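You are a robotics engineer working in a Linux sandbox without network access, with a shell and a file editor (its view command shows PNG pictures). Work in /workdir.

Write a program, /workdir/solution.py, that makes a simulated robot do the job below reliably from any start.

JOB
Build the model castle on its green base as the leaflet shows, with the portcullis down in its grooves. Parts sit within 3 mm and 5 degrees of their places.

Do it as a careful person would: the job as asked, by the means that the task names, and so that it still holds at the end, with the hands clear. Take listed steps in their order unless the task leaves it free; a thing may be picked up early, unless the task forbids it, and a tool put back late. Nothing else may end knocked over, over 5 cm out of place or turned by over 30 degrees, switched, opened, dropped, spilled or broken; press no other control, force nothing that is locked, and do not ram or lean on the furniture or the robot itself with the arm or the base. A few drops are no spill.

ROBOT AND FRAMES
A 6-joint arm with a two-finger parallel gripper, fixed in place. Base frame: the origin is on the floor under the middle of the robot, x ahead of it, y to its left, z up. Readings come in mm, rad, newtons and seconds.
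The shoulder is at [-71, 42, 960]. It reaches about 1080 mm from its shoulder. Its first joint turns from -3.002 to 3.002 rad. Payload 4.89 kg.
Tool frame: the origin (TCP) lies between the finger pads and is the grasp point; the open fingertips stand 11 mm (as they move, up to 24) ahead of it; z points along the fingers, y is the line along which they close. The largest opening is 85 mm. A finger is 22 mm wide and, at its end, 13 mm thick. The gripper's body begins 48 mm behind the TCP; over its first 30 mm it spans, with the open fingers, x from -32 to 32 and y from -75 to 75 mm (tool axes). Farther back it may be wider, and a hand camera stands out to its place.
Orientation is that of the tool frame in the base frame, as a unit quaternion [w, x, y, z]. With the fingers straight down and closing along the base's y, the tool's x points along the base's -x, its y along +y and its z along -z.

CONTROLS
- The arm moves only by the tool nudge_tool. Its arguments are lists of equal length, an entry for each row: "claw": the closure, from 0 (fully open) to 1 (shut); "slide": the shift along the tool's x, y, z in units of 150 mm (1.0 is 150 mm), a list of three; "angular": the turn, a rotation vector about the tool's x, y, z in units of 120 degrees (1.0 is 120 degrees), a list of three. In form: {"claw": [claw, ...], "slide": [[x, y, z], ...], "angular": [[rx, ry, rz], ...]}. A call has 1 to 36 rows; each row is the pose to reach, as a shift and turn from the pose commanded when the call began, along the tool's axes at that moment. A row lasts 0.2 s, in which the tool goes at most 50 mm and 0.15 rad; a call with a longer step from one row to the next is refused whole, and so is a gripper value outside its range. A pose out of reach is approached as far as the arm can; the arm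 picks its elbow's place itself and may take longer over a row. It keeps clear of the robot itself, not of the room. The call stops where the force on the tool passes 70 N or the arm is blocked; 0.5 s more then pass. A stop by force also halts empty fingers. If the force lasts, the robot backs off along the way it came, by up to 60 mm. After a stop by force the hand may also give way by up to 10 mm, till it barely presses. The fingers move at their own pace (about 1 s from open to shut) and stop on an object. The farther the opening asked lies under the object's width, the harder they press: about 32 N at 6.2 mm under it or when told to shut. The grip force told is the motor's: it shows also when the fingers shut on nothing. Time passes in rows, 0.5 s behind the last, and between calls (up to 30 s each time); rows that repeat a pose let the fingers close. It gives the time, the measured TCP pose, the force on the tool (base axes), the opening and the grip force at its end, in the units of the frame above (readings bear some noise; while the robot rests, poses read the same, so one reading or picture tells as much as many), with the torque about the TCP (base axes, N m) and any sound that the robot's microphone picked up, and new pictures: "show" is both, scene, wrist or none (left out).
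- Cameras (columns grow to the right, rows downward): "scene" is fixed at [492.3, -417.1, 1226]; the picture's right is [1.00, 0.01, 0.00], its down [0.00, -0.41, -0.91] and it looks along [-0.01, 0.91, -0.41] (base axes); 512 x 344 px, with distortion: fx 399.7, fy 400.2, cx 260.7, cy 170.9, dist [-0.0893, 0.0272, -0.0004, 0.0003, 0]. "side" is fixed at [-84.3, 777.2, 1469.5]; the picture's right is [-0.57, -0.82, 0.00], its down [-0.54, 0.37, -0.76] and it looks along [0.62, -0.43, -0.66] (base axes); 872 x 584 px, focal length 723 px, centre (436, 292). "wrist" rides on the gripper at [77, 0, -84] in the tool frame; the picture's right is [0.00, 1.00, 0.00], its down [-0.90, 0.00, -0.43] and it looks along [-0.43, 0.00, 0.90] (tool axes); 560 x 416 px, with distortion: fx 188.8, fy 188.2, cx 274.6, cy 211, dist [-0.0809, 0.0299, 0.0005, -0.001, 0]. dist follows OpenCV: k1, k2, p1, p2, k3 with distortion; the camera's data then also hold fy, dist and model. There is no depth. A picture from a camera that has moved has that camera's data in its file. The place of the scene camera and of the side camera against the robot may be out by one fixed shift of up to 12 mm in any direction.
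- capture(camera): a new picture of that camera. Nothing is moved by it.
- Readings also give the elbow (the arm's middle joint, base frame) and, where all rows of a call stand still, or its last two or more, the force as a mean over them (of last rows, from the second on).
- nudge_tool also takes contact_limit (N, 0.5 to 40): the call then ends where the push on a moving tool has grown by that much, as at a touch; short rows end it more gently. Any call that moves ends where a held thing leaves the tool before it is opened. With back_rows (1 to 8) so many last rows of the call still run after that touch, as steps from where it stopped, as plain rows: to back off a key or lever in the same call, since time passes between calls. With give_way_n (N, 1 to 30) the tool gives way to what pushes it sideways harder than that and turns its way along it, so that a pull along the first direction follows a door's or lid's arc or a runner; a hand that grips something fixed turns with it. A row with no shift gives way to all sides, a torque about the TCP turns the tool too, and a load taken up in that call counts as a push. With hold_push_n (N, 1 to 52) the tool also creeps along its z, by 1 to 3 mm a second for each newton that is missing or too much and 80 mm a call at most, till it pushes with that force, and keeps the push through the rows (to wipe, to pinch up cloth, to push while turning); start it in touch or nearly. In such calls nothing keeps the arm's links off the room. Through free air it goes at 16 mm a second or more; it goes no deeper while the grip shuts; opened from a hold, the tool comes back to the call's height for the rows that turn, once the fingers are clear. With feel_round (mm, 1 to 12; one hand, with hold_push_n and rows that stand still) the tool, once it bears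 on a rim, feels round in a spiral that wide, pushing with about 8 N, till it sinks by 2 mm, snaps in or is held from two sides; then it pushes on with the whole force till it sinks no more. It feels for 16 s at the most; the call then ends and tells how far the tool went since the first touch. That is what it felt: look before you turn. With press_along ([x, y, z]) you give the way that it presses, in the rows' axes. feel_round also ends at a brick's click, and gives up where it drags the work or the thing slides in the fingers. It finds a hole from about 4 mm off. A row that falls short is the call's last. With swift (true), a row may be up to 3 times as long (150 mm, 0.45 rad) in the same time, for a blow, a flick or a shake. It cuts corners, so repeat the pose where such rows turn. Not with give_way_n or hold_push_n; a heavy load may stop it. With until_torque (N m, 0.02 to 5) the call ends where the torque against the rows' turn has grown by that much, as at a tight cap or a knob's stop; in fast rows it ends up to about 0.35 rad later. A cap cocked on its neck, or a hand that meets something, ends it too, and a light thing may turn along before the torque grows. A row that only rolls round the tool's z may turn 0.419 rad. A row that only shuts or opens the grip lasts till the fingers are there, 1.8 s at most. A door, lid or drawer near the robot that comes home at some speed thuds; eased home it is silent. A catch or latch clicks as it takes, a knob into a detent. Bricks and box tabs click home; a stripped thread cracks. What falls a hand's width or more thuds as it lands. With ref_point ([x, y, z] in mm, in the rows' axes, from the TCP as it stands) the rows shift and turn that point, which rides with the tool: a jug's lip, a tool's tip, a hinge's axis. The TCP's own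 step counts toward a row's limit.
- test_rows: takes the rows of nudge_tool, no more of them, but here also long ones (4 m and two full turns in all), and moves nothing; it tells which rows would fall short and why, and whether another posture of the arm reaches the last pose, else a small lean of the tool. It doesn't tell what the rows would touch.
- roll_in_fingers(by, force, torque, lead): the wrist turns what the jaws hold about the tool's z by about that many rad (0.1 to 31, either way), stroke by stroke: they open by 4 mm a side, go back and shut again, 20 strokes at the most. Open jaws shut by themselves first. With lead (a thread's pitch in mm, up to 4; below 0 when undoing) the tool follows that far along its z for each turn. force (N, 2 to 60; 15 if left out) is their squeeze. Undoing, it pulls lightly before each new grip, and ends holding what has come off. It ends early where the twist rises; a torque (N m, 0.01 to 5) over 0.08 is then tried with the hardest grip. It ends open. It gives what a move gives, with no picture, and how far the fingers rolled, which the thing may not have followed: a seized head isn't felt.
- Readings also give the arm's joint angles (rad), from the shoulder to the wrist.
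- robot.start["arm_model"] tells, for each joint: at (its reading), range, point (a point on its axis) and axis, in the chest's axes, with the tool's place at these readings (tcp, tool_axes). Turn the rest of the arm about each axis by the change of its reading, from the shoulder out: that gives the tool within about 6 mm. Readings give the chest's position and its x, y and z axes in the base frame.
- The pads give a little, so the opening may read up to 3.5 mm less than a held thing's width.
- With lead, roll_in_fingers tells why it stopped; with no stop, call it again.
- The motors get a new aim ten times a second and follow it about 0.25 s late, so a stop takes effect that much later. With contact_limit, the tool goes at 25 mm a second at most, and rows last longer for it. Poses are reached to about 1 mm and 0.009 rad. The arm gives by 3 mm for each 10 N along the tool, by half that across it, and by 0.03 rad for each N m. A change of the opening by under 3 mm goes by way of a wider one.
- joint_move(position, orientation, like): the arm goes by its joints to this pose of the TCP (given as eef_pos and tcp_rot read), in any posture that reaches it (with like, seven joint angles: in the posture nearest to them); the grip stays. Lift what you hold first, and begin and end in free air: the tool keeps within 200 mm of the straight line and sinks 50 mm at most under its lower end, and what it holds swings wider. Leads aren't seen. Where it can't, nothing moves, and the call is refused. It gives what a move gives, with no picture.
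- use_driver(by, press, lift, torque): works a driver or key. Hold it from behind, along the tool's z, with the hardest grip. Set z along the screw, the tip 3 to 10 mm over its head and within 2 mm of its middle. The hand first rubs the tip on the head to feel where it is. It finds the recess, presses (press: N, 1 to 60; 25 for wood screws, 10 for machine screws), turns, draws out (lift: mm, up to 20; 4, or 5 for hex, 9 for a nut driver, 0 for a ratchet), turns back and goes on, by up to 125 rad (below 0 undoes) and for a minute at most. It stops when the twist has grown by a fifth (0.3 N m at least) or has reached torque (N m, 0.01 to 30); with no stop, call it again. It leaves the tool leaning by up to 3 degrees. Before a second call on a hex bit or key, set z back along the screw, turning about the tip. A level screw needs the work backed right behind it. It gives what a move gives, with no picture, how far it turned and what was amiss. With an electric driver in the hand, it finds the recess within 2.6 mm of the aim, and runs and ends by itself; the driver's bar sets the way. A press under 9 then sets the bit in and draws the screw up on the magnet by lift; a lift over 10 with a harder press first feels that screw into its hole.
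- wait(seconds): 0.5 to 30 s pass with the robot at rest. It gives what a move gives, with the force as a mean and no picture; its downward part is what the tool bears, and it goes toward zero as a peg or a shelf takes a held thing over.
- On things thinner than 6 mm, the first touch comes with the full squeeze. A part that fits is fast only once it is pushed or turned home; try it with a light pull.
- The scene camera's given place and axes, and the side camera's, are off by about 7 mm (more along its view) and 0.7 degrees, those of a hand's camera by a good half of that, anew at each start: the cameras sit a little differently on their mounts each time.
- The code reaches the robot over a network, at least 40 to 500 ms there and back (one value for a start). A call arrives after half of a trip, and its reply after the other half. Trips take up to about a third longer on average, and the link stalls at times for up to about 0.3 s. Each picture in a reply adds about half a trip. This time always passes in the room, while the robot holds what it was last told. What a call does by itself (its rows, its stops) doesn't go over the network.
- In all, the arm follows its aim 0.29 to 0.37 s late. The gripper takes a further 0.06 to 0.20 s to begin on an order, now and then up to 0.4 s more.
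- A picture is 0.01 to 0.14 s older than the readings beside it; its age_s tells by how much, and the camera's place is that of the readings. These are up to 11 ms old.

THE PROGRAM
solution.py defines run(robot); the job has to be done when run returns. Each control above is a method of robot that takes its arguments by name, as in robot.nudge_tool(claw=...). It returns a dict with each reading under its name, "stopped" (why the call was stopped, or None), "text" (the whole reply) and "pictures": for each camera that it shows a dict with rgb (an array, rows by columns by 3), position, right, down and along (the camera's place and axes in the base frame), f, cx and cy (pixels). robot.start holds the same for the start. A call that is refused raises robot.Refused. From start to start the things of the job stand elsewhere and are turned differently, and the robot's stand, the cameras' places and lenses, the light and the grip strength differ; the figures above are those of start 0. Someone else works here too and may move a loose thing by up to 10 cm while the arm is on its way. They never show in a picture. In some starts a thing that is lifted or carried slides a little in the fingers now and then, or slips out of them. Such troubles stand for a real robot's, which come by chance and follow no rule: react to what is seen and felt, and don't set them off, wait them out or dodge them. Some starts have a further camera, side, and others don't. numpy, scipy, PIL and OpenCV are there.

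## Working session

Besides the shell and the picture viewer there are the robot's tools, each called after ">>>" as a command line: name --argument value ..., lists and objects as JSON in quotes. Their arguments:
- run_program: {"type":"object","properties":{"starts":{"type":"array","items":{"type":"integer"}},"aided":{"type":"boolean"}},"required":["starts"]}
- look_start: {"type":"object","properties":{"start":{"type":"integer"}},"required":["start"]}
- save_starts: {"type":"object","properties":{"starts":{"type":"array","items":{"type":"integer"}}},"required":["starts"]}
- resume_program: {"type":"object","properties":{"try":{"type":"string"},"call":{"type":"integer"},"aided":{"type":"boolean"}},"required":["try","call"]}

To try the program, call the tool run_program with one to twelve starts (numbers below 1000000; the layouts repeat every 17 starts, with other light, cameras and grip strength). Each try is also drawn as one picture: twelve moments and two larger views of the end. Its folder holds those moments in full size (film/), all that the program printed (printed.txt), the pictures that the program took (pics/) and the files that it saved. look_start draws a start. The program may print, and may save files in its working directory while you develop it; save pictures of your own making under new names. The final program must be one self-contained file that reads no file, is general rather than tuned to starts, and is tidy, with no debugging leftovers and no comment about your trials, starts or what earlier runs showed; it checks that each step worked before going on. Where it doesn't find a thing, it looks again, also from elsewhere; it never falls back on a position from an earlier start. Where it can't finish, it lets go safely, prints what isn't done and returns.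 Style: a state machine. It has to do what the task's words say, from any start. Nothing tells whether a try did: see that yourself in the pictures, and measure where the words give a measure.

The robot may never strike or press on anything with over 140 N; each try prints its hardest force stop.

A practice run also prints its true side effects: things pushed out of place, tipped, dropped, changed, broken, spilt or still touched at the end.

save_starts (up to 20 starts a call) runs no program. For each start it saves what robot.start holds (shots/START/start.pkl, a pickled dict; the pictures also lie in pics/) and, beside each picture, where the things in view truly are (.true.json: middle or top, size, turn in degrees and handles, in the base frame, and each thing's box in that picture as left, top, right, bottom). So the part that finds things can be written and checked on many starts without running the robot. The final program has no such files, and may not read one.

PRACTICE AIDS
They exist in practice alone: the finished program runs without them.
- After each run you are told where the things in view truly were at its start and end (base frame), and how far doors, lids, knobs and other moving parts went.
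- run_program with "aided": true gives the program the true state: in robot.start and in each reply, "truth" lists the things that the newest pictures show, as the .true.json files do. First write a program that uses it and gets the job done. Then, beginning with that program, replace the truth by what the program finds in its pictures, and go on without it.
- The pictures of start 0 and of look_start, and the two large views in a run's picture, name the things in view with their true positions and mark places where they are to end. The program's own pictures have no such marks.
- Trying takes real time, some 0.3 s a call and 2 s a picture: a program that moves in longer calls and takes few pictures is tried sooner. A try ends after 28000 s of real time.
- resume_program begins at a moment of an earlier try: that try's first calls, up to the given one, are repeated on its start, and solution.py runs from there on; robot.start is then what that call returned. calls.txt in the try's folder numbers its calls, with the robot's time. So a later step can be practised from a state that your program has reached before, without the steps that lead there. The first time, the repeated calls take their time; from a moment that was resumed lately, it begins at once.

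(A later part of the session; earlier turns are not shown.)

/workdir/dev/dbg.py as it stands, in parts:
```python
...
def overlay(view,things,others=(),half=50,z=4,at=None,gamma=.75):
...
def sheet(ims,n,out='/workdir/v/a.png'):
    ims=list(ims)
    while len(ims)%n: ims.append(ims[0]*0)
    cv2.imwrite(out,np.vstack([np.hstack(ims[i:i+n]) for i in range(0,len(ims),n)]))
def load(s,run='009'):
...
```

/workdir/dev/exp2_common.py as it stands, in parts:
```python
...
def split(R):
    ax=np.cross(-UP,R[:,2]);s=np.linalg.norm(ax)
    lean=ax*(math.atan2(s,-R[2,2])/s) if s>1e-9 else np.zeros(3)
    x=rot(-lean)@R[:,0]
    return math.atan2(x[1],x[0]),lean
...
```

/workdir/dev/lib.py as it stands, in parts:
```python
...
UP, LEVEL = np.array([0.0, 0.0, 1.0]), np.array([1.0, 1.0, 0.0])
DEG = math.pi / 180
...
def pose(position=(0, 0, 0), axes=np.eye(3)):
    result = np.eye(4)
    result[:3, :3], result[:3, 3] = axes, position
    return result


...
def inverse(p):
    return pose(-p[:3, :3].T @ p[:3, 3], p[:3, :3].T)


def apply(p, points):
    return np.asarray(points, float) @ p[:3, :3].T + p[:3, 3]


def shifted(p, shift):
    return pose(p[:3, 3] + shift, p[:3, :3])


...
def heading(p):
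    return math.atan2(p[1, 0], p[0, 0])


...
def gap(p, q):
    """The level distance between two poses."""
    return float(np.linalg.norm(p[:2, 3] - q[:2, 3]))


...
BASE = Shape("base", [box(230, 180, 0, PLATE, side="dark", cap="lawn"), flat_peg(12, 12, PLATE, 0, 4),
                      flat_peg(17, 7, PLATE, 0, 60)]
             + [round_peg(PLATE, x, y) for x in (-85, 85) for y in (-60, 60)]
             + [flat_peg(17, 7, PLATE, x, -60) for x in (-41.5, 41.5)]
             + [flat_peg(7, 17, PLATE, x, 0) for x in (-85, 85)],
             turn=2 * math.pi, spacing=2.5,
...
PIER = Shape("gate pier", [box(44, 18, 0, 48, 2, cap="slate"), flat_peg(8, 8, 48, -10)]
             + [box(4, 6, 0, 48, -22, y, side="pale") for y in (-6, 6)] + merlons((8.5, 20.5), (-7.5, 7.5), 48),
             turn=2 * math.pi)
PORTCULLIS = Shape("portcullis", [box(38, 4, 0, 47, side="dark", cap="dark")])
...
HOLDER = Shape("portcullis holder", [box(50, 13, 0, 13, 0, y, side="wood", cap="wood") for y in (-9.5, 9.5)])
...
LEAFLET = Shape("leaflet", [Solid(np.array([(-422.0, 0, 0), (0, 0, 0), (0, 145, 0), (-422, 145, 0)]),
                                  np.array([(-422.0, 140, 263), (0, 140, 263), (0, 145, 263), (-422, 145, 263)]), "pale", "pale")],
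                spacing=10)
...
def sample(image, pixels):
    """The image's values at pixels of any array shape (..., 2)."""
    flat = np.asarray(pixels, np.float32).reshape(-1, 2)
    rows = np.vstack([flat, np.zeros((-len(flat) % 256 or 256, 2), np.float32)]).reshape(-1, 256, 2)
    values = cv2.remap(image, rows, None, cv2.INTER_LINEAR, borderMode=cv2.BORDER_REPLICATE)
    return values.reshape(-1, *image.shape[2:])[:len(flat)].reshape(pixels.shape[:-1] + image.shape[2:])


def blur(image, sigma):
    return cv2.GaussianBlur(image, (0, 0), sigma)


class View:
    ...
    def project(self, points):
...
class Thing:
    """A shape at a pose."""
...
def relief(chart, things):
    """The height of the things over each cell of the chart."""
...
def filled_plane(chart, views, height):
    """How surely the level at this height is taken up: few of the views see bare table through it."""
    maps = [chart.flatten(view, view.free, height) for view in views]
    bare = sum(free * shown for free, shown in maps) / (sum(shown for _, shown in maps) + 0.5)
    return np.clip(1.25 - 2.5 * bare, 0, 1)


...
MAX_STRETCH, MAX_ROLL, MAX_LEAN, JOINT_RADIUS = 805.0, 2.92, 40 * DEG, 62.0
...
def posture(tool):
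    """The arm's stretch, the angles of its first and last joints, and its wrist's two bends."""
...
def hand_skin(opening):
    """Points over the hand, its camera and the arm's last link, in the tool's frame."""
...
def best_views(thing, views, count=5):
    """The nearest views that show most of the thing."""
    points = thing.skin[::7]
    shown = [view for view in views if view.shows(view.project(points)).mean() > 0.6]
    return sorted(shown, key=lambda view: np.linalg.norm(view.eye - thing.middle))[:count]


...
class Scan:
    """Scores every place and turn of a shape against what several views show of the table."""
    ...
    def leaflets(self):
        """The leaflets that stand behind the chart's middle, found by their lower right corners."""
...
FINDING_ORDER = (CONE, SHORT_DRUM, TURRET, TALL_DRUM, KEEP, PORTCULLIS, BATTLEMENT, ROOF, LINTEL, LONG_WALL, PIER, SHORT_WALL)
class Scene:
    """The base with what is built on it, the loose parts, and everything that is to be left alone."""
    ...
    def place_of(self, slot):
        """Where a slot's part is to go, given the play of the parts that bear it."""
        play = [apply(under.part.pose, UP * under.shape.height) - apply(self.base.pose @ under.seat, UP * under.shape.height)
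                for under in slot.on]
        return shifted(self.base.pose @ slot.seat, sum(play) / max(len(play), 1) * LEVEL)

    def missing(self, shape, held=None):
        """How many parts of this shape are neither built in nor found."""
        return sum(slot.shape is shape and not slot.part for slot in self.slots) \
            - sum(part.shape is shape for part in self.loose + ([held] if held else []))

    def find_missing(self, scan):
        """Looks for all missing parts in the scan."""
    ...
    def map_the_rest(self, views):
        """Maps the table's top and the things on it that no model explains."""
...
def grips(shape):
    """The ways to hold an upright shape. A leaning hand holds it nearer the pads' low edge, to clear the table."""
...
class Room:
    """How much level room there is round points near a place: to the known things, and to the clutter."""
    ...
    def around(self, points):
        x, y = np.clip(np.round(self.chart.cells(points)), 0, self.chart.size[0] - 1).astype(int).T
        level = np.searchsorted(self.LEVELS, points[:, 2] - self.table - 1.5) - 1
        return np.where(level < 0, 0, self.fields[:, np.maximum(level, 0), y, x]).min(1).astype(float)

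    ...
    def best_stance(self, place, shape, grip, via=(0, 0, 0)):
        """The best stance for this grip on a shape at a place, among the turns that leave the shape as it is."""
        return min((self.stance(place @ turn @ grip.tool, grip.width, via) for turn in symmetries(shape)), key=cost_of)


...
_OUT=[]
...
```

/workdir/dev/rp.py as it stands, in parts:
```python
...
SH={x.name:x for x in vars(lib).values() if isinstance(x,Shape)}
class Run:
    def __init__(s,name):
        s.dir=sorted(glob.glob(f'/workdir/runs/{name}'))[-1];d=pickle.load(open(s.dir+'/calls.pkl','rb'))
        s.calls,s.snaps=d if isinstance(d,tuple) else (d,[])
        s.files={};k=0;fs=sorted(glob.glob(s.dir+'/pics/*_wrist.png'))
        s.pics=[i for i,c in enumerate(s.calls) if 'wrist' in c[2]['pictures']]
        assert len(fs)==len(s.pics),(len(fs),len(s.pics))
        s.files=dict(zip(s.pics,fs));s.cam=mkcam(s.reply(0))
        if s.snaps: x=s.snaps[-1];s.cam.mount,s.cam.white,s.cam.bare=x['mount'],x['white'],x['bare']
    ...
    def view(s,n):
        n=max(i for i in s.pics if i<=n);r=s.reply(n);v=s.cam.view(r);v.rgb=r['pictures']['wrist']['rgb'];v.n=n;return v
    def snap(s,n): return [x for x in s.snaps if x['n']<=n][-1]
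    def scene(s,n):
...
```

```bash
cd /workdir/dev; cat > t21.py <<'E'
from rp import *
def grain(v):
    b=v.tones[...,0];d=blur(b,.7)-blur(b,2.0)
    return d/np.sqrt(blur(d*d,4)+0.01**2)
def mask(part,v):
    m=np.zeros(v.clear.shape,np.uint8)
    for s in part.shape.solids: cv2.fillConvexPoly(m,cv2.convexHull(np.round(v.project(apply(part.pose,s.corners))).astype(np.int32)),1)
    return cv2.erode(m,np.ones((3,3) if part.shape is PORTCULLIS else (5,5),np.uint8))*v.clear>0.5
ims=[]
for d in sorted(glob.glob('/workdir/runs/011*')):
    R=Run(d.split('/')[-1]);sn=R.snaps;out=[]
    for i,x in enumerate(sn[:-2]):
        if x['state']=='CARRY' and sn[i-1]['state']=='GRASP' and sn[i+1]['state']=='SEAT':
            ref=R.view(x['n']);e=R.view(sn[i+1]['n']);f=R.view(min(p for p in R.pics if p>e.n))
            part=Thing(SH[x['part'][0]],x['part'][1]);held=Thing(part.shape,e.tool@x['held'])
            m=mask(held,e);ys,xs=np.nonzero(m);px=np.c_[xs,ys].astype(np.float32)
            a=sample(grain(e),px);res=[]
            for o,rg in((ref,6),(f,3)):
                g=grain(o);sh=[(dx,dy) for dx in np.arange(-3,3.1,.5) for dy in np.arange(-rg,rg+.1,.5)]
                c=[np.corrcoef(a,sample(g,px+s))[0,1] for s in sh];k=int(np.argmax(c));res.append(f'{c[k]:.2f}({sh[k][0]:.0f},{sh[k][1]:.0f})')
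            out.append(f"{part.shape.name[:4]}{e.n} {' '.join(res)}")
            if part.shape is PORTCULLIS: ims+= [overlay(v,[t],half=55,z=3) if j<3 else overlay(v,[Thing(t.shape,shifted(t.pose,UP*900))],at=t.middle,half=55,z=3) for j,(v,t) in enumerate(((ref,part),(e,held),(f,Thing(part.shape,f.tool@x['held'])),(e,held)))]
    print(d[-7:],' | '.join(out))
sheet(ims,4)
E
python3 t21.py
```

```text
_start0 keep42 0.54(0,0) 0.89(0,0) | tall62 0.39(-1,-2) 0.92(0,0) | tall84 0.44(-2,-1) 0.96(0,0) | tall101 0.51(0,-2) 0.88(0,0) | tall120 0.42(-1,-2) 0.92(0,0) | long141 0.46(2,2) 0.88(0,0) | shor162 0.77(0,-0) 0.76(0,0) | shor184 0.76(1,0) 0.70(0,0) | gate205 0.69(0,-0) 0.90(0,0) | gate228 0.68(-0,-2) 0.95(0,0) | port247 0.76(1,-0) 0.83(0,0) | lint292 0.69(0,-1) 0.93(0,0) | batt314 0.69(0,-2) 0.89(0,0) | batt336 0.60(0,0) 0.89(0,0) | shor356 0.74(-2,0) 0.95(0,0) | shor379 0.67(0,-1) 0.97(0,0) | cone402 0.24(2,-0) 0.90(0,0) | cone422 0.27(-0,0) 0.84(0,0)
start10 keep43 0.71(0,-3) 0.97(0,0) | tall66 0.47(0,-1) 0.97(0,0) | tall96 0.58(0,-0) 0.95(0,0) | tall128 0.07(0,6) 0.26(0,0) | tall150 0.56(0,0) 0.92(0,0) | long173 0.63(-0,-2) 0.60(0,0)
start23 keep42 0.69(-0,0) 0.89(0,0) | tall62 0.47(1,-2) 0.92(0,0) | tall84 0.49(0,-3) 0.94(0,0) | tall108 0.55(1,-3) 0.89(0,0) | tall131 0.45(-1,-1) 0.91(0,0) | long154 0.72(1,-4) 0.75(0,0) | shor200 0.71(0,-2) 0.86(0,0) | shor223 0.69(-0,-2) 0.84(0,0) | gate243 0.67(-1,0) 0.93(0,0) | gate267 0.78(0,0) 0.90(-0,0) | port287 0.81(0,-2) 0.87(0,0) | lint316 0.62(-0,-2) 0.94(0,0) | batt335 0.56(0,-2) 0.85(0,0) | batt358 0.53(-1,-1) 0.84(0,0) | shor377 0.57(-1,-1) 0.94(0,0) | shor401 0.69(-0,0) 0.96(0,0) | cone423 0.26(2,0) 0.88(0,0) | cone447 0.24(0,-4) 0.87(0,0) | keep470 0.36(1,-0) 0.85(0,0) | turr493 0.67(-0,-2) 0.84(0,0)
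start25 keep45 0.64(-1,6) 0.91(0,0) | tall91 0.56(-2,-1) 0.88(0,0) | tall116 0.56(0,0) 0.88(0,0) | tall147 0.46(-1,-2) 0.85(0,0) | tall183 0.63(-3,-1) 0.96(0,0) | long203 0.13(-3,6) 0.77(0,0) | shor244 0.68(-2,-3) 0.74(0,0)
_start3 keep42 0.57(0,-2) 0.94(0,0) | tall62 0.48(-2,0) 0.95(0,0) | tall82 0.55(-2,-4) 0.95(0,0) | tall105 0.42(2,-4) 0.94(0,0) | tall127 0.50(-0,0) 0.90(0,0) | long150 0.68(0,-1) 0.72(0,0) | shor191 0.67(1,-0) 0.82(0,0) | shor213 0.70(0,-3) 0.65(0,0) | gate255 0.47(-0,2) 0.82(0,0)
_start4 keep41 0.62(1,0) 0.95(0,0) | tall67 0.48(-0,0) 0.91(0,0) | tall91 0.49(-1,2) 0.90(0,0) | tall118 0.46(-2,-0) 0.90(0,0)
_start5 keep59 0.71(-2,0) 0.97(0,0) | tall78 0.53(0,-4) 0.06(-3,-3) | tall95 0.07(2,-1) 0.09(-0,3) | tall116 0.95(0,0) 0.09(3,2) | tall135 0.92(0,0) 0.03(-3,-3) | long160 0.60(0,0) 0.11(2,-3) | shor185 0.39(0,0) 0.11(-2,3) | shor220 0.76(0,0) 0.03(-1,3) | gate272 0.85(0,0) 0.07(-2,-3) | gate295 0.89(0,0) 0.14(-1,-3) | port317 0.38(-3,-6) 0.31(1,-2) | lint935 0.63(0,-0) 0.26(-2,-2)
_start9 keep42 0.68(-2,1) 0.94(0,0) | tall68 0.58(0,1) 0.95(0,0) | tall92 0.43(-2,-2) 0.95(0,0) | tall115 0.42(-2,2) 0.92(0,0) | tall139 0.47(-1,-2) 0.94(0,0) | long167 0.53(-2,-2) 0.54(0,0)
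```

View /workdir/v/a.png

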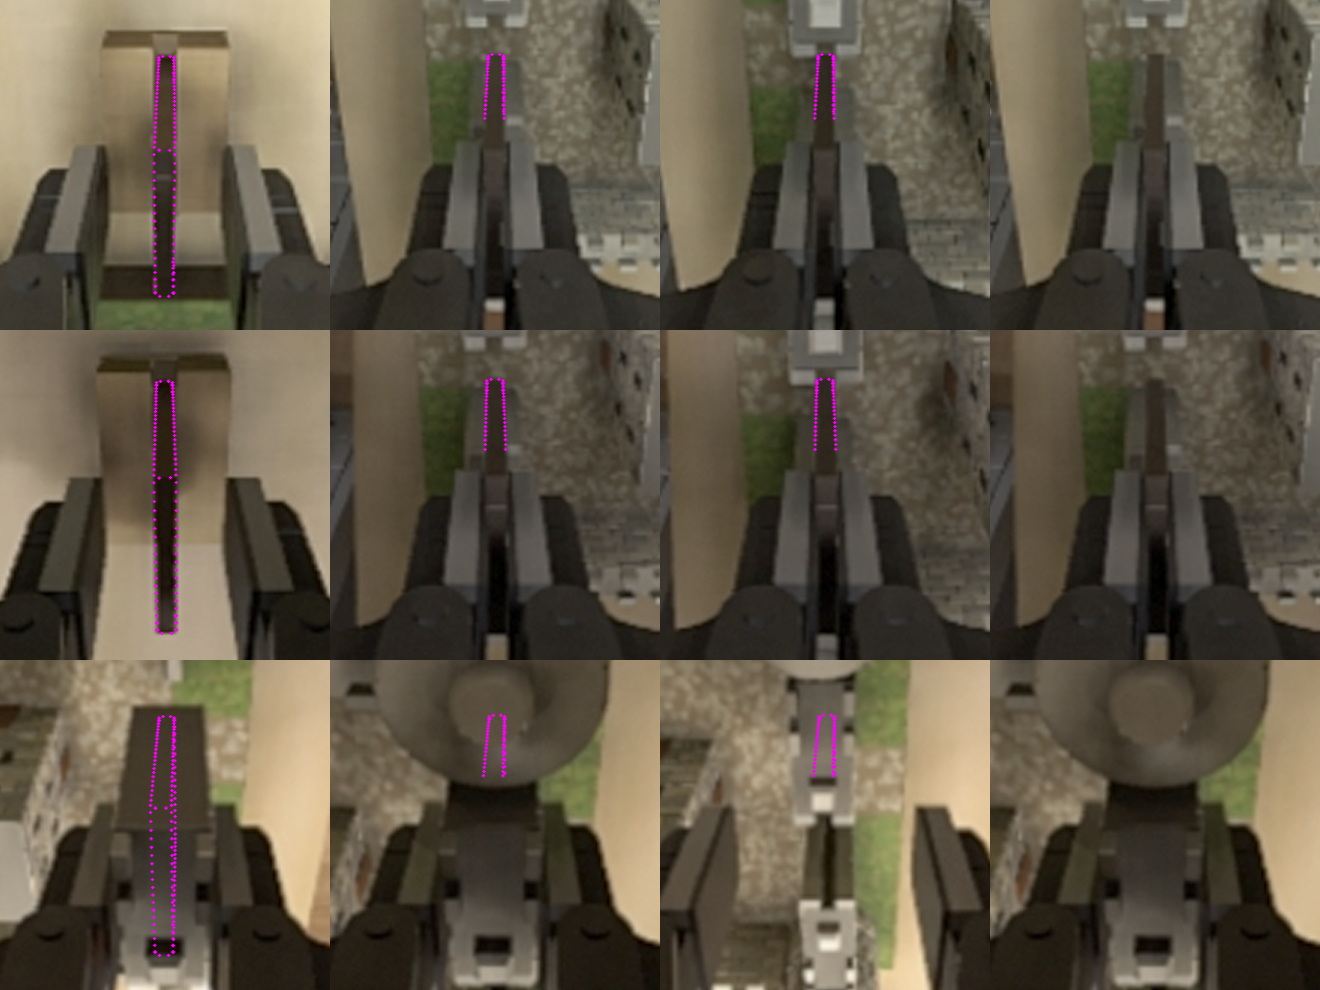

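```bash
cd /workdir/dev; sed -i "s|fs=sorted(glob.glob(s.dir+'/pics/\*_wrist.png'))|fs=sorted(glob.glob(s.dir+'/pics/*_wrist.png'),key=lambda f:int(f.split('/')[-1].split('_')[0]))|" rp.py; cat t15.py; python3 t15.py 19 2>&1 | tail -25
```

```text
from dbg import *
import sys,lib
lib._OUT.extend([open('/tmp/allx.txt','w'),open('/tmp/allx.txt','w')])
for s in sys.argv[1:]:
    L,cam,b,V,C=load(int(s));print('==',s)
    import os
    f=f'/tmp/S{s}.pkl'
    S=Scene(b)
    if not os.path.exists(f):
        sc=Scan(S.chart,V);S.fixed+=sc.leaflets();S.find_missing(sc);pickle.dump([[(t.shape.name,t.pose) for t in l] for l in (S.fixed,S.loose)],open(f,'wb'))
    N={x.name:x for x in (*FINDING_ORDER,LEAFLET,HOLDER)}
    S.fixed,S.loose=[[Thing(N[n],p) for n,p in l] for l in pickle.load(open(f,'rb'))]
    S.map_the_rest(V);cur=V[-1].tool
    for sl in S.slots:
        t0=time.time();e=plan_errand(S,[p for p in S.loose if p.shape is sl.shape],sl);t1=time.time()
        if e.cost<1e9:
            w=plan_way(S,cur,e.pick.tool,hand_skin(e.pick.opening)[::2],88);S.loose.remove(e.part)
            held=inverse(e.pick.tool)@e.part.pose;pl=S.place_of(sl)
            st=Room(S,pl[:3,3]).best_stance(pl,sl.shape,Grip(inverse(held),e.width),S.base.pose[:3,:3]@sl.via)
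            w2=plan_way(S,e.pick.tool,shifted(st.tool,UP*37),np.vstack([hand_skin(round(e.width))[::2],apply(held,sl.shape.skin[::3])]),40);cur=shifted(st.tool,UP*60)
            print(f'{sl.shape.name:11s} cost {e.cost:.1f} pick {e.pick.cost:.1f} m{(e.pick.opening-e.width)/2:.0f} place {st.cost:.1f} m{(st.opening-e.width)/2:.0f} lean {180-tilt(e.pick.tool)/DEG:.0f} way {max(p[2,3] for p in w)-740:.0f} {max(p[2,3] for p in w2)-740:.0f} t {t1-t0:.1f} {time.time()-t1:.1f}')
        else: print(sl.shape.name,'NO',apply(inverse(b.pose),e.part.middle).round());S.loose.remove(e.part)
        sl.part=Thing(sl.shape,S.place_of(sl))
== 19
keep        cost 5.4 pick 2.7 m11 place 2.7 m11 lean 0 way 170 132 t 0.7 0.6
tall drum   cost 5.3 pick 2.7 m11 place 2.7 m11 lean 0 way 141 110 t 2.3 0.7
tall drum   cost 5.3 pick 2.7 m11 place 2.7 m11 lean 0 way 123 104 t 1.7 0.6
tall drum   cost 5.3 pick 2.7 m11 place 2.7 m11 lean 0 way 123 129 t 1.4 0.7
tall drum   cost 5.4 pick 2.7 m11 place 2.7 m11 lean 0 way 130 127 t 0.9 0.7
long wall   cost 9.7 pick 4.6 m8 place 3.7 m8 lean 0 way 123 138 t 0.8 0.6
short wall  cost 5.4 pick 2.8 m11 place 2.7 m11 lean 0 way 127 127 t 0.9 0.6
short wall  cost 5.7 pick 3.0 m11 place 2.7 m11 lean 0 way 134 129 t 0.6 0.6
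gate pier   cost 6.2 pick 2.7 m11 place 3.3 m11 lean 0 way 127 142 t 0.9 0.8
gate pier NO [253. 379.  28.]
portcullis  cost 8.4 pick 2.8 m11 place 5.6 m8 lean 0 way 129 141 t 0.6 0.6
lintel      cost 6.5 pick 2.8 m11 place 3.7 m11 lean 0 way 133 139 t 0.6 0.6
battlement  cost 5.3 pick 2.7 m11 place 2.7 m11 lean 0 way 154 133 t 0.9 0.6
battlement  cost 5.5 pick 2.8 m11 place 2.7 m11 lean 0 way 153 133 t 0.7 0.6
short drum  cost 5.3 pick 2.7 m11 place 2.7 m11 lean 0 way 153 137 t 1.4 0.6
short drum  cost 5.4 pick 2.7 m11 place 2.7 m11 lean 0 way 160 143 t 1.0 0.6
cone roof   cost 5.3 pick 2.7 m11 place 2.7 m11 lean 0 way 160 158 t 1.3 0.6
cone roof   cost 5.3 pick 2.7 m11 place 2.7 m11 lean 0 way 181 158 t 0.8 0.7
keep roof   cost 5.3 pick 2.7 m11 place 2.7 m11 lean 0 way 181 149 t 0.5 0.5
turret      cost 5.3 pick 2.7 m11 place 2.7 m11 lean 0 way 177 187 t 1.0 0.7
```

```bash
cd /workdir/dev; cat > t22.py <<'E'
from dbg import *
import sys,lib
lib._OUT.extend([open('/tmp/allx.txt','w'),open('/tmp/allx.txt','w')])
L,cam,b,V,C=load(19);S=Scene(b);N={x.name:x for x in (*FINDING_ORDER,LEAFLET,HOLDER)}
S.fixed,S.loose=[[Thing(N[n],p) for n,p in l] for l in pickle.load(open('/tmp/S19.pkl','rb'))];S.map_the_rest(V)
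for sl in S.slots[:9]:
    p=min([p for p in S.loose if p.shape is sl.shape],key=lambda p:gap(p.pose,b.pose));S.loose.remove(p);sl.part=Thing(sl.shape,S.place_of(sl))
p=[p for p in S.loose if p.shape is PIER][0];print(inverse(b.pose)@p.pose,p.pose[:3,3],[ (inverse(b.pose)@t.pose)[:2,[0,3]].round(2).tolist() for t in S.fixed])
room=Room(S,p.middle,without=p);sl=S.slots[9];pl=S.place_of(sl);r2=Room(S,pl[:3,3])
for g in grips(PIER):
    t=p.pose@g.tool
    if abs(g.cost*30%1)<9 and abs((g.tool@[0,0,22-11,1])[0])<4.9: print(round(heading(g.tool)/DEG),(g.tool[:3,2]).round(2),'stretch',round(posture(t)[0]),round(posture(shifted(t,UP*70))[0]),'roll',round(posture(t)[2],2),'room',room.around(apply(t,hand_skin(30))).round(),room.around(posture(t)[3]-UP*JOINT_RADIUS).round(),round(room.best_stance(p.pose,PIER,g).cost,1),round(r2.best_stance(pl,PIER,g,b.pose[:3,:3]@sl.via).cost,1))
v=best_views(p,V)[0];sheet([overlay(v,[p],half=130,z=2.4),overlay(best_views(p,V)[2],[p],half=130,z=2.4)],2)
E
python3 t22.py
```

```text
[[ -0.08348315  -0.99650919   0.         252.96066937]
 [  0.99650919  -0.08348315   0.         379.35433721]
 [  0.           0.           1.           0.        ]
 [  0.           0.           0.           1.        ]] [959.2698635  399.32886979 740.22674294] [[[1.0, -308.75], [-0.02, 312.29]], [[1.0, 207.17], [-0.02, 303.64]], [[0.99, -210.12], [0.13, 21.72]]]
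0 [ 0.  0. -1.] stretch 878 886 roll 2.54 room [0. 0.] [ 61. 750.] inf 5.6
0 [-0.14  0.   -0.99] stretch 911 920 roll 2.56 room [0. 0.] [ 43. 750.] inf 4.0
0 [ 0.14  0.   -0.99] stretch 846 853 roll 2.52 room [0. 0.] [ 91. 750.] inf 11.4
0 [-0.28  0.   -0.96] stretch 946 954 roll 2.59 room [0. 0.] [ 38. 750.] inf 3.1
0 [ 0.28  0.   -0.96] stretch 815 822 roll 2.51 room [0. 0.] [112. 750.] inf inf
0 [-0.41  0.   -0.91] stretch 980 988 roll 2.63 room [0. 0.] [ 33. 750.] inf 3.1
0 [ 0.41  0.   -0.91] stretch 788 793 roll 2.51 room [0. 0.] [146. 750.] inf inf
0 [-0.53  0.   -0.85] stretch 1014 1022 roll 2.68 room [0. 0.] [  0. 750.] inf 15.7
0 [ 0.53  0.   -0.85] stretch 765 767 roll 2.53 room [0. 0.] [167. 750.] inf inf
0 [-0.14  0.   -0.99] stretch 907 916 roll 2.56 room [0. 0.] [ 44. 750.] inf 5.6
0 [-0.28  0.   -0.96] stretch 941 950 roll 2.59 room [0. 0.] [ 38. 750.] inf 3.6
0 [-0.41  0.   -0.91] stretch 975 984 roll 2.63 room [0. 0.] [ 38. 750.] inf 3.2
0 [-0.53  0.   -0.85] stretch 1009 1017 roll 2.68 room [0. 0.] [  0. 750.] inf 5.2
0 [ 0.14  0.   -0.99] stretch 850 858 roll 2.52 room [0. 0.] [ 86. 750.] inf 6.2
0 [ 0.28  0.   -0.96] stretch 820 826 roll 2.52 room [0. 0.] [107. 750.] inf 15.6
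0 [ 0.41  0.   -0.91] stretch 793 797 roll 2.52 room [0. 0.] [141. 750.] inf inf
0 [ 0.53  0.   -0.85] stretch 769 772 roll 2.53 room [0. 0.] [162. 750.] inf inf
180 [ 0.  0. -1.] stretch 878 886 roll -0.6 room [0. 0.] [ 61. 750.] inf 5.3
180 [ 0.14 -0.   -0.99] stretch 846 853 roll -0.62 room [0. 0.] [ 91. 750.] inf 11.2
180 [-0.14  0.   -0.99] stretch 911 920 roll -0.58 room [0. 0.] [ 43. 750.] inf 3.7
180 [ 0.28 -0.   -0.96] stretch 815 822 roll -0.63 room [0. 0.] [112. 750.] inf inf
180 [-0.28  0.   -0.96] stretch 946 954 roll -0.55 room [0. 0.] [ 38. 750.] inf 2.7
180 [ 0.41 -0.   -0.91] stretch 788 793 roll -0.63 room [0. 0.] [146. 750.] inf inf
180 [-0.41  0.   -0.91] stretch 980 988 roll -0.51 room [0. 0.] [ 33. 750.] inf 2.7
180 [ 0.53 -0.   -0.85] stretch 765 767 roll -0.61 room [0. 0.] [167. 750.] inf inf
180 [-0.53  0.   -0.85] stretch 1014 1022 roll -0.46 room [0. 0.] [  0. 750.] inf 15.3
180 [-0.14  0.   -0.99] stretch 907 916 roll -0.58 room [0. 0.] [ 44. 750.] inf 5.3
180 [-0.28  0.   -0.96] stretch 941 950 roll -0.55 room [0. 0.] [ 38. 750.] inf 3.3
180 [-0.41  0.   -0.91] stretch 975 984 roll -0.51 room [0. 0.] [ 38. 750.] inf 2.8
180 [-0.53  0.   -0.85] stretch 1009 1017 roll -0.47 room [0. 0.] [  0. 750.] inf 4.8
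180 [ 0.14 -0.   -0.99] stretch 850 858 roll -0.62 room [0. 0.] [ 86. 750.] inf 6.0
180 [ 0.28 -0.   -0.96] stretch 820 826 roll -0.63 room [0. 0.] [107. 750.] inf 15.3
180 [ 0.41 -0.   -0.91] stretch 793 797 roll -0.62 room [0. 0.] [141. 750.] inf inf
180 [ 0.53 -0.   -0.85] stretch 769 772 roll -0.61 room [0. 0.] [162. 750.] inf inf
```

View /workdir/v/a.png

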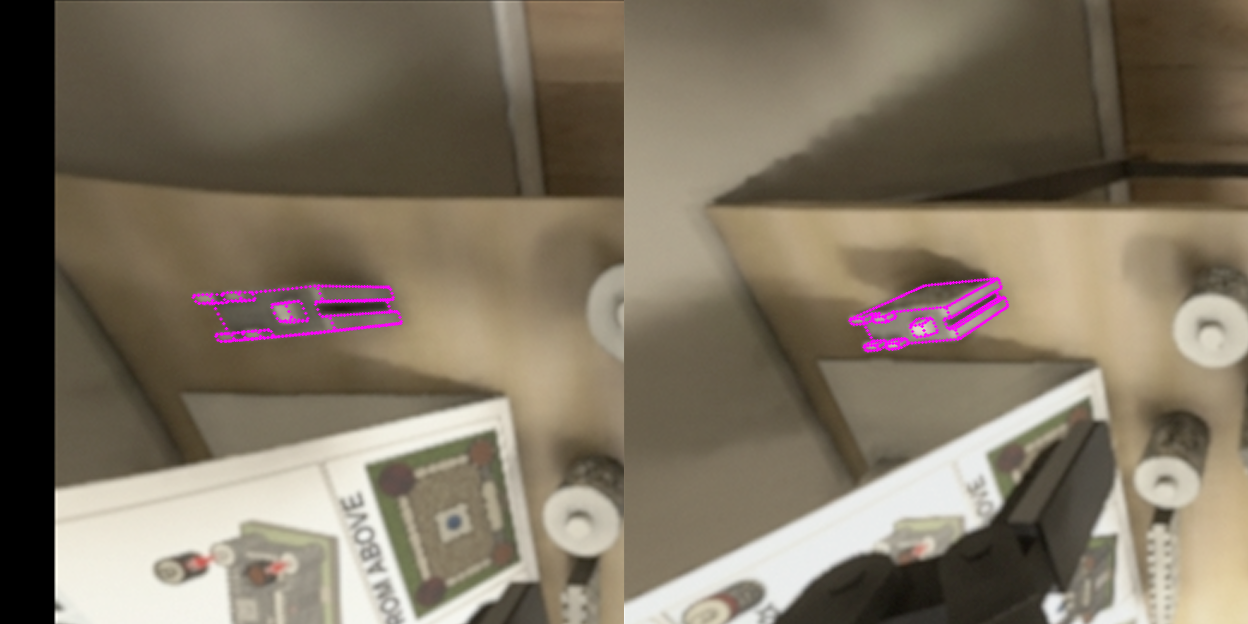

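```bash
cd /workdir/dev; cat t16.py; cat > t23.py <<'E'
from rp import *
lib._OUT[0]=open('/tmp/o.txt','w')
for name in sys.argv[1:]:
    R=Run(name);n0=[x['n'] for x in R.snaps if x['state']=='SURVEY'][0];n1=[x['n'] for x in R.snaps if x['state']=='PLAN'][0]
    V=[R.view(i) for i in R.pics if n0<i<=n1];S=Scene(Thing(BASE,R.snap(n0)['base']));t0=time.time()
    sc=Scan(S.chart,V);S.fixed+=sc.leaflets();S.find_missing(sc)
    tr=R.calls[0][2].get('truth') or [];bad=[]
    for t in tr:
        d=min(np.linalg.norm(p.middle-t['centre']) for p in S.things if p.shape.name.split()[-1] in t['name']) if any(p.shape.name.split()[-1] in t['name'] for p in S.things) else 99
        if d>3: bad.append((t['name'],round(d),apply(inverse(S.base.pose),t['centre']).round().tolist()))
    print(name,len(S.fixed),len(S.loose),[(s.name,S.missing(s)) for s in FINDING_ORDER if S.missing(s)],bad,round(time.time()-t0),flush=True)
E
(python3 t23.py 011_start0 011_start3 011_start4 011_start5 &  python3 t23.py 011_start9 011_start10 011_start23 011_start25; wait)
```

```text
from rp import *
ims=[]
for name,miss in (('011_start4',[(TALL_DRUM,416,696,0),(PIER,401,762,74)]),('011_start9',[(PIER,465,203,-54)])):
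    R=Run(name);n=[x['n'] for x in R.snaps if x['state']=='PLAN'][0];n0=[x['n'] for x in R.snaps if x['state']=='SURVEY'][0]
    S=R.scene(n);V=[R.view(i) for i in R.pics if n0<i<=n]
    for sh,x,y,a in miss:
        t=Thing(sh,upright(x,y,S.table,a*DEG));vs=best_views(t,V)
        print(name,sh.name,round(fit(t,vs),2),round(colour_match(t,vs),2),[(o.shape.name,round(gap(o.pose,t.pose))) for o in S.things if overlap(o,t)])
        ims+=[overlay(v,[t]+[o for o in S.things if overlap(o,t)],half=60,z=2.5) for v in vs[:2]]
sheet(ims,6)
sc=Scan(S.chart,V);allowed=distance_to(relief(S.chart,S.things)>1,S.chart)>6
P=sc.peaks(template(PIER,np.eye(4)),np.linspace(0,6.283,68,endpoint=False),60,allowed)
print([(i,round(p[1],2),round(gap(p[0],t.pose))) for i,p in enumerate(P) if gap(p[0],t.pose)<25],P[0][1],P[29][1]);print([apply(inverse(S.base.pose),p[0][:3,3])[:2].round().tolist() for p in P[:30]])
011_start0 3 20 [] [] 37
011_start9 3 20 [] [] 48
011_start3 3 20 [] [] 32
011_start10 3 20 [] [] 31
011_start4 3 20 [] [] 30
011_start23 3 20 [] [] 34
011_start5 3 20 [] [] 28
011_start25 2 20 [] [] 53
```

```bash
cd /workdir/dev; grep -H leaflet /workdir/runs/011*/all.txt | sed 's/.*runs.011_//; s/.all.txt:leaflet//' | awk '{k=$1; $1=""; a[k]=a[k] $0} END{for(k in a) print k, a[k]}' | cut -c1-220; cat > t24.py <<'E'
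from rp import *
R=Run('011_start25');n0=[x['n'] for x in R.snaps if x['state']=='SURVEY'][0];n1=[x['n'] for x in R.snaps if x['state']=='PLAN'][0]
V=[R.view(i) for i in R.pics if n0<i<=n1];S=R.scene(n1)
f=filled_plane(S.chart,V,0);h=relief(S.chart,S.things)
im=np.dstack([f*120+(~S.table_top)*100,f*120+np.minimum(h,130),f*120+S.clutter*1.5]).clip(0,255).astype(np.uint8)[::-1]
cv2.imwrite('/workdir/v/a.png',cv2.resize(im,None,fx=2,fy=2))
E
python3 t24.py
```

```text
start25  [703. 492. 0.] 0.79 [703. 492. 0.] 0.79 [137. 440. 0.] 0.57 [566. 410. 0.] 0.47 [568. 416. 0.] 0.44 [507. 418. 0.] 0.42 [641. 405. 0.] 0.39 [715. 516. 0.] 0.39
start0  [215. 470. 0.] 0.82 [215. 470. 0.] 0.82 [726. 466. 0.] 0.8 [206. 470. 0.] 0.66 [792. 468. 0.] 0.56 [794. 462. 0.] 0.46 [568. 390. 0.] 0.44 [570. 418. 0.] 0.39
start3  [710. 496. 0.] 0.82 [195. 465. 0.] 0.81 [195. 465. 0.] 0.81 [195. 464. 0.] 0.8 [153. 462. 0.] 0.62 [780. 501. 0.] 0.56 [356. 321. 0.] 0.43 [641. 371. 0.] 0.3
start4  [640. 484. 0.] 0.82 [176. 475. 0.] 0.81 [651. 485. 0.] 0.57 [626. 485. 0.] 0.56 [457. 424. 0.] 0.43 [649. 495. 0.] 0.42 [565. 382. 0.] 0.42 [453. 354. 0.] 0.41
start5  [215. 470. 0.] 0.82 [215. 470. 0.] 0.82 [731. 470. 0.] 0.81 [731. 470. 0.] 0.8 [207. 471. 0.] 0.64 [731. 471. 0.] 0.6 [507. 409. 0.] 0.48 [795. 451. 0.] 0.41
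start10  [731. 470. 0.] 0.84 [731. 470. 0.] 0.84 [215. 469. 0.] 0.83 [215. 469. 0.] 0.83 [206. 469. 0.] 0.64 [802. 471. 0.] 0.58 [568. 389. 0.] 0.44 [649. 394. 0.] 0.37
start9  [244. 493. 0.] 0.81 [759. 469. 0.] 0.8 [759. 469. 0.] 0.8 [201. 495. 0.] 0.63 [671. 421. 0.] 0.44 [739. 377. 0.] 0.41 [658. 395. 0.] 0.38 [813. 369. 0.] 0.34
start23  [255. 512. 0.] 0.81 [255. 512. 0.] 0.81 [769. 463. 0.] 0.81 [255. 512. 0.] 0.81 [246. 514. 0.] 0.59 [511. 410. 0.] 0.39 [600. 432. 0.] 0.38 [608. 449. 0.] 0.37
```

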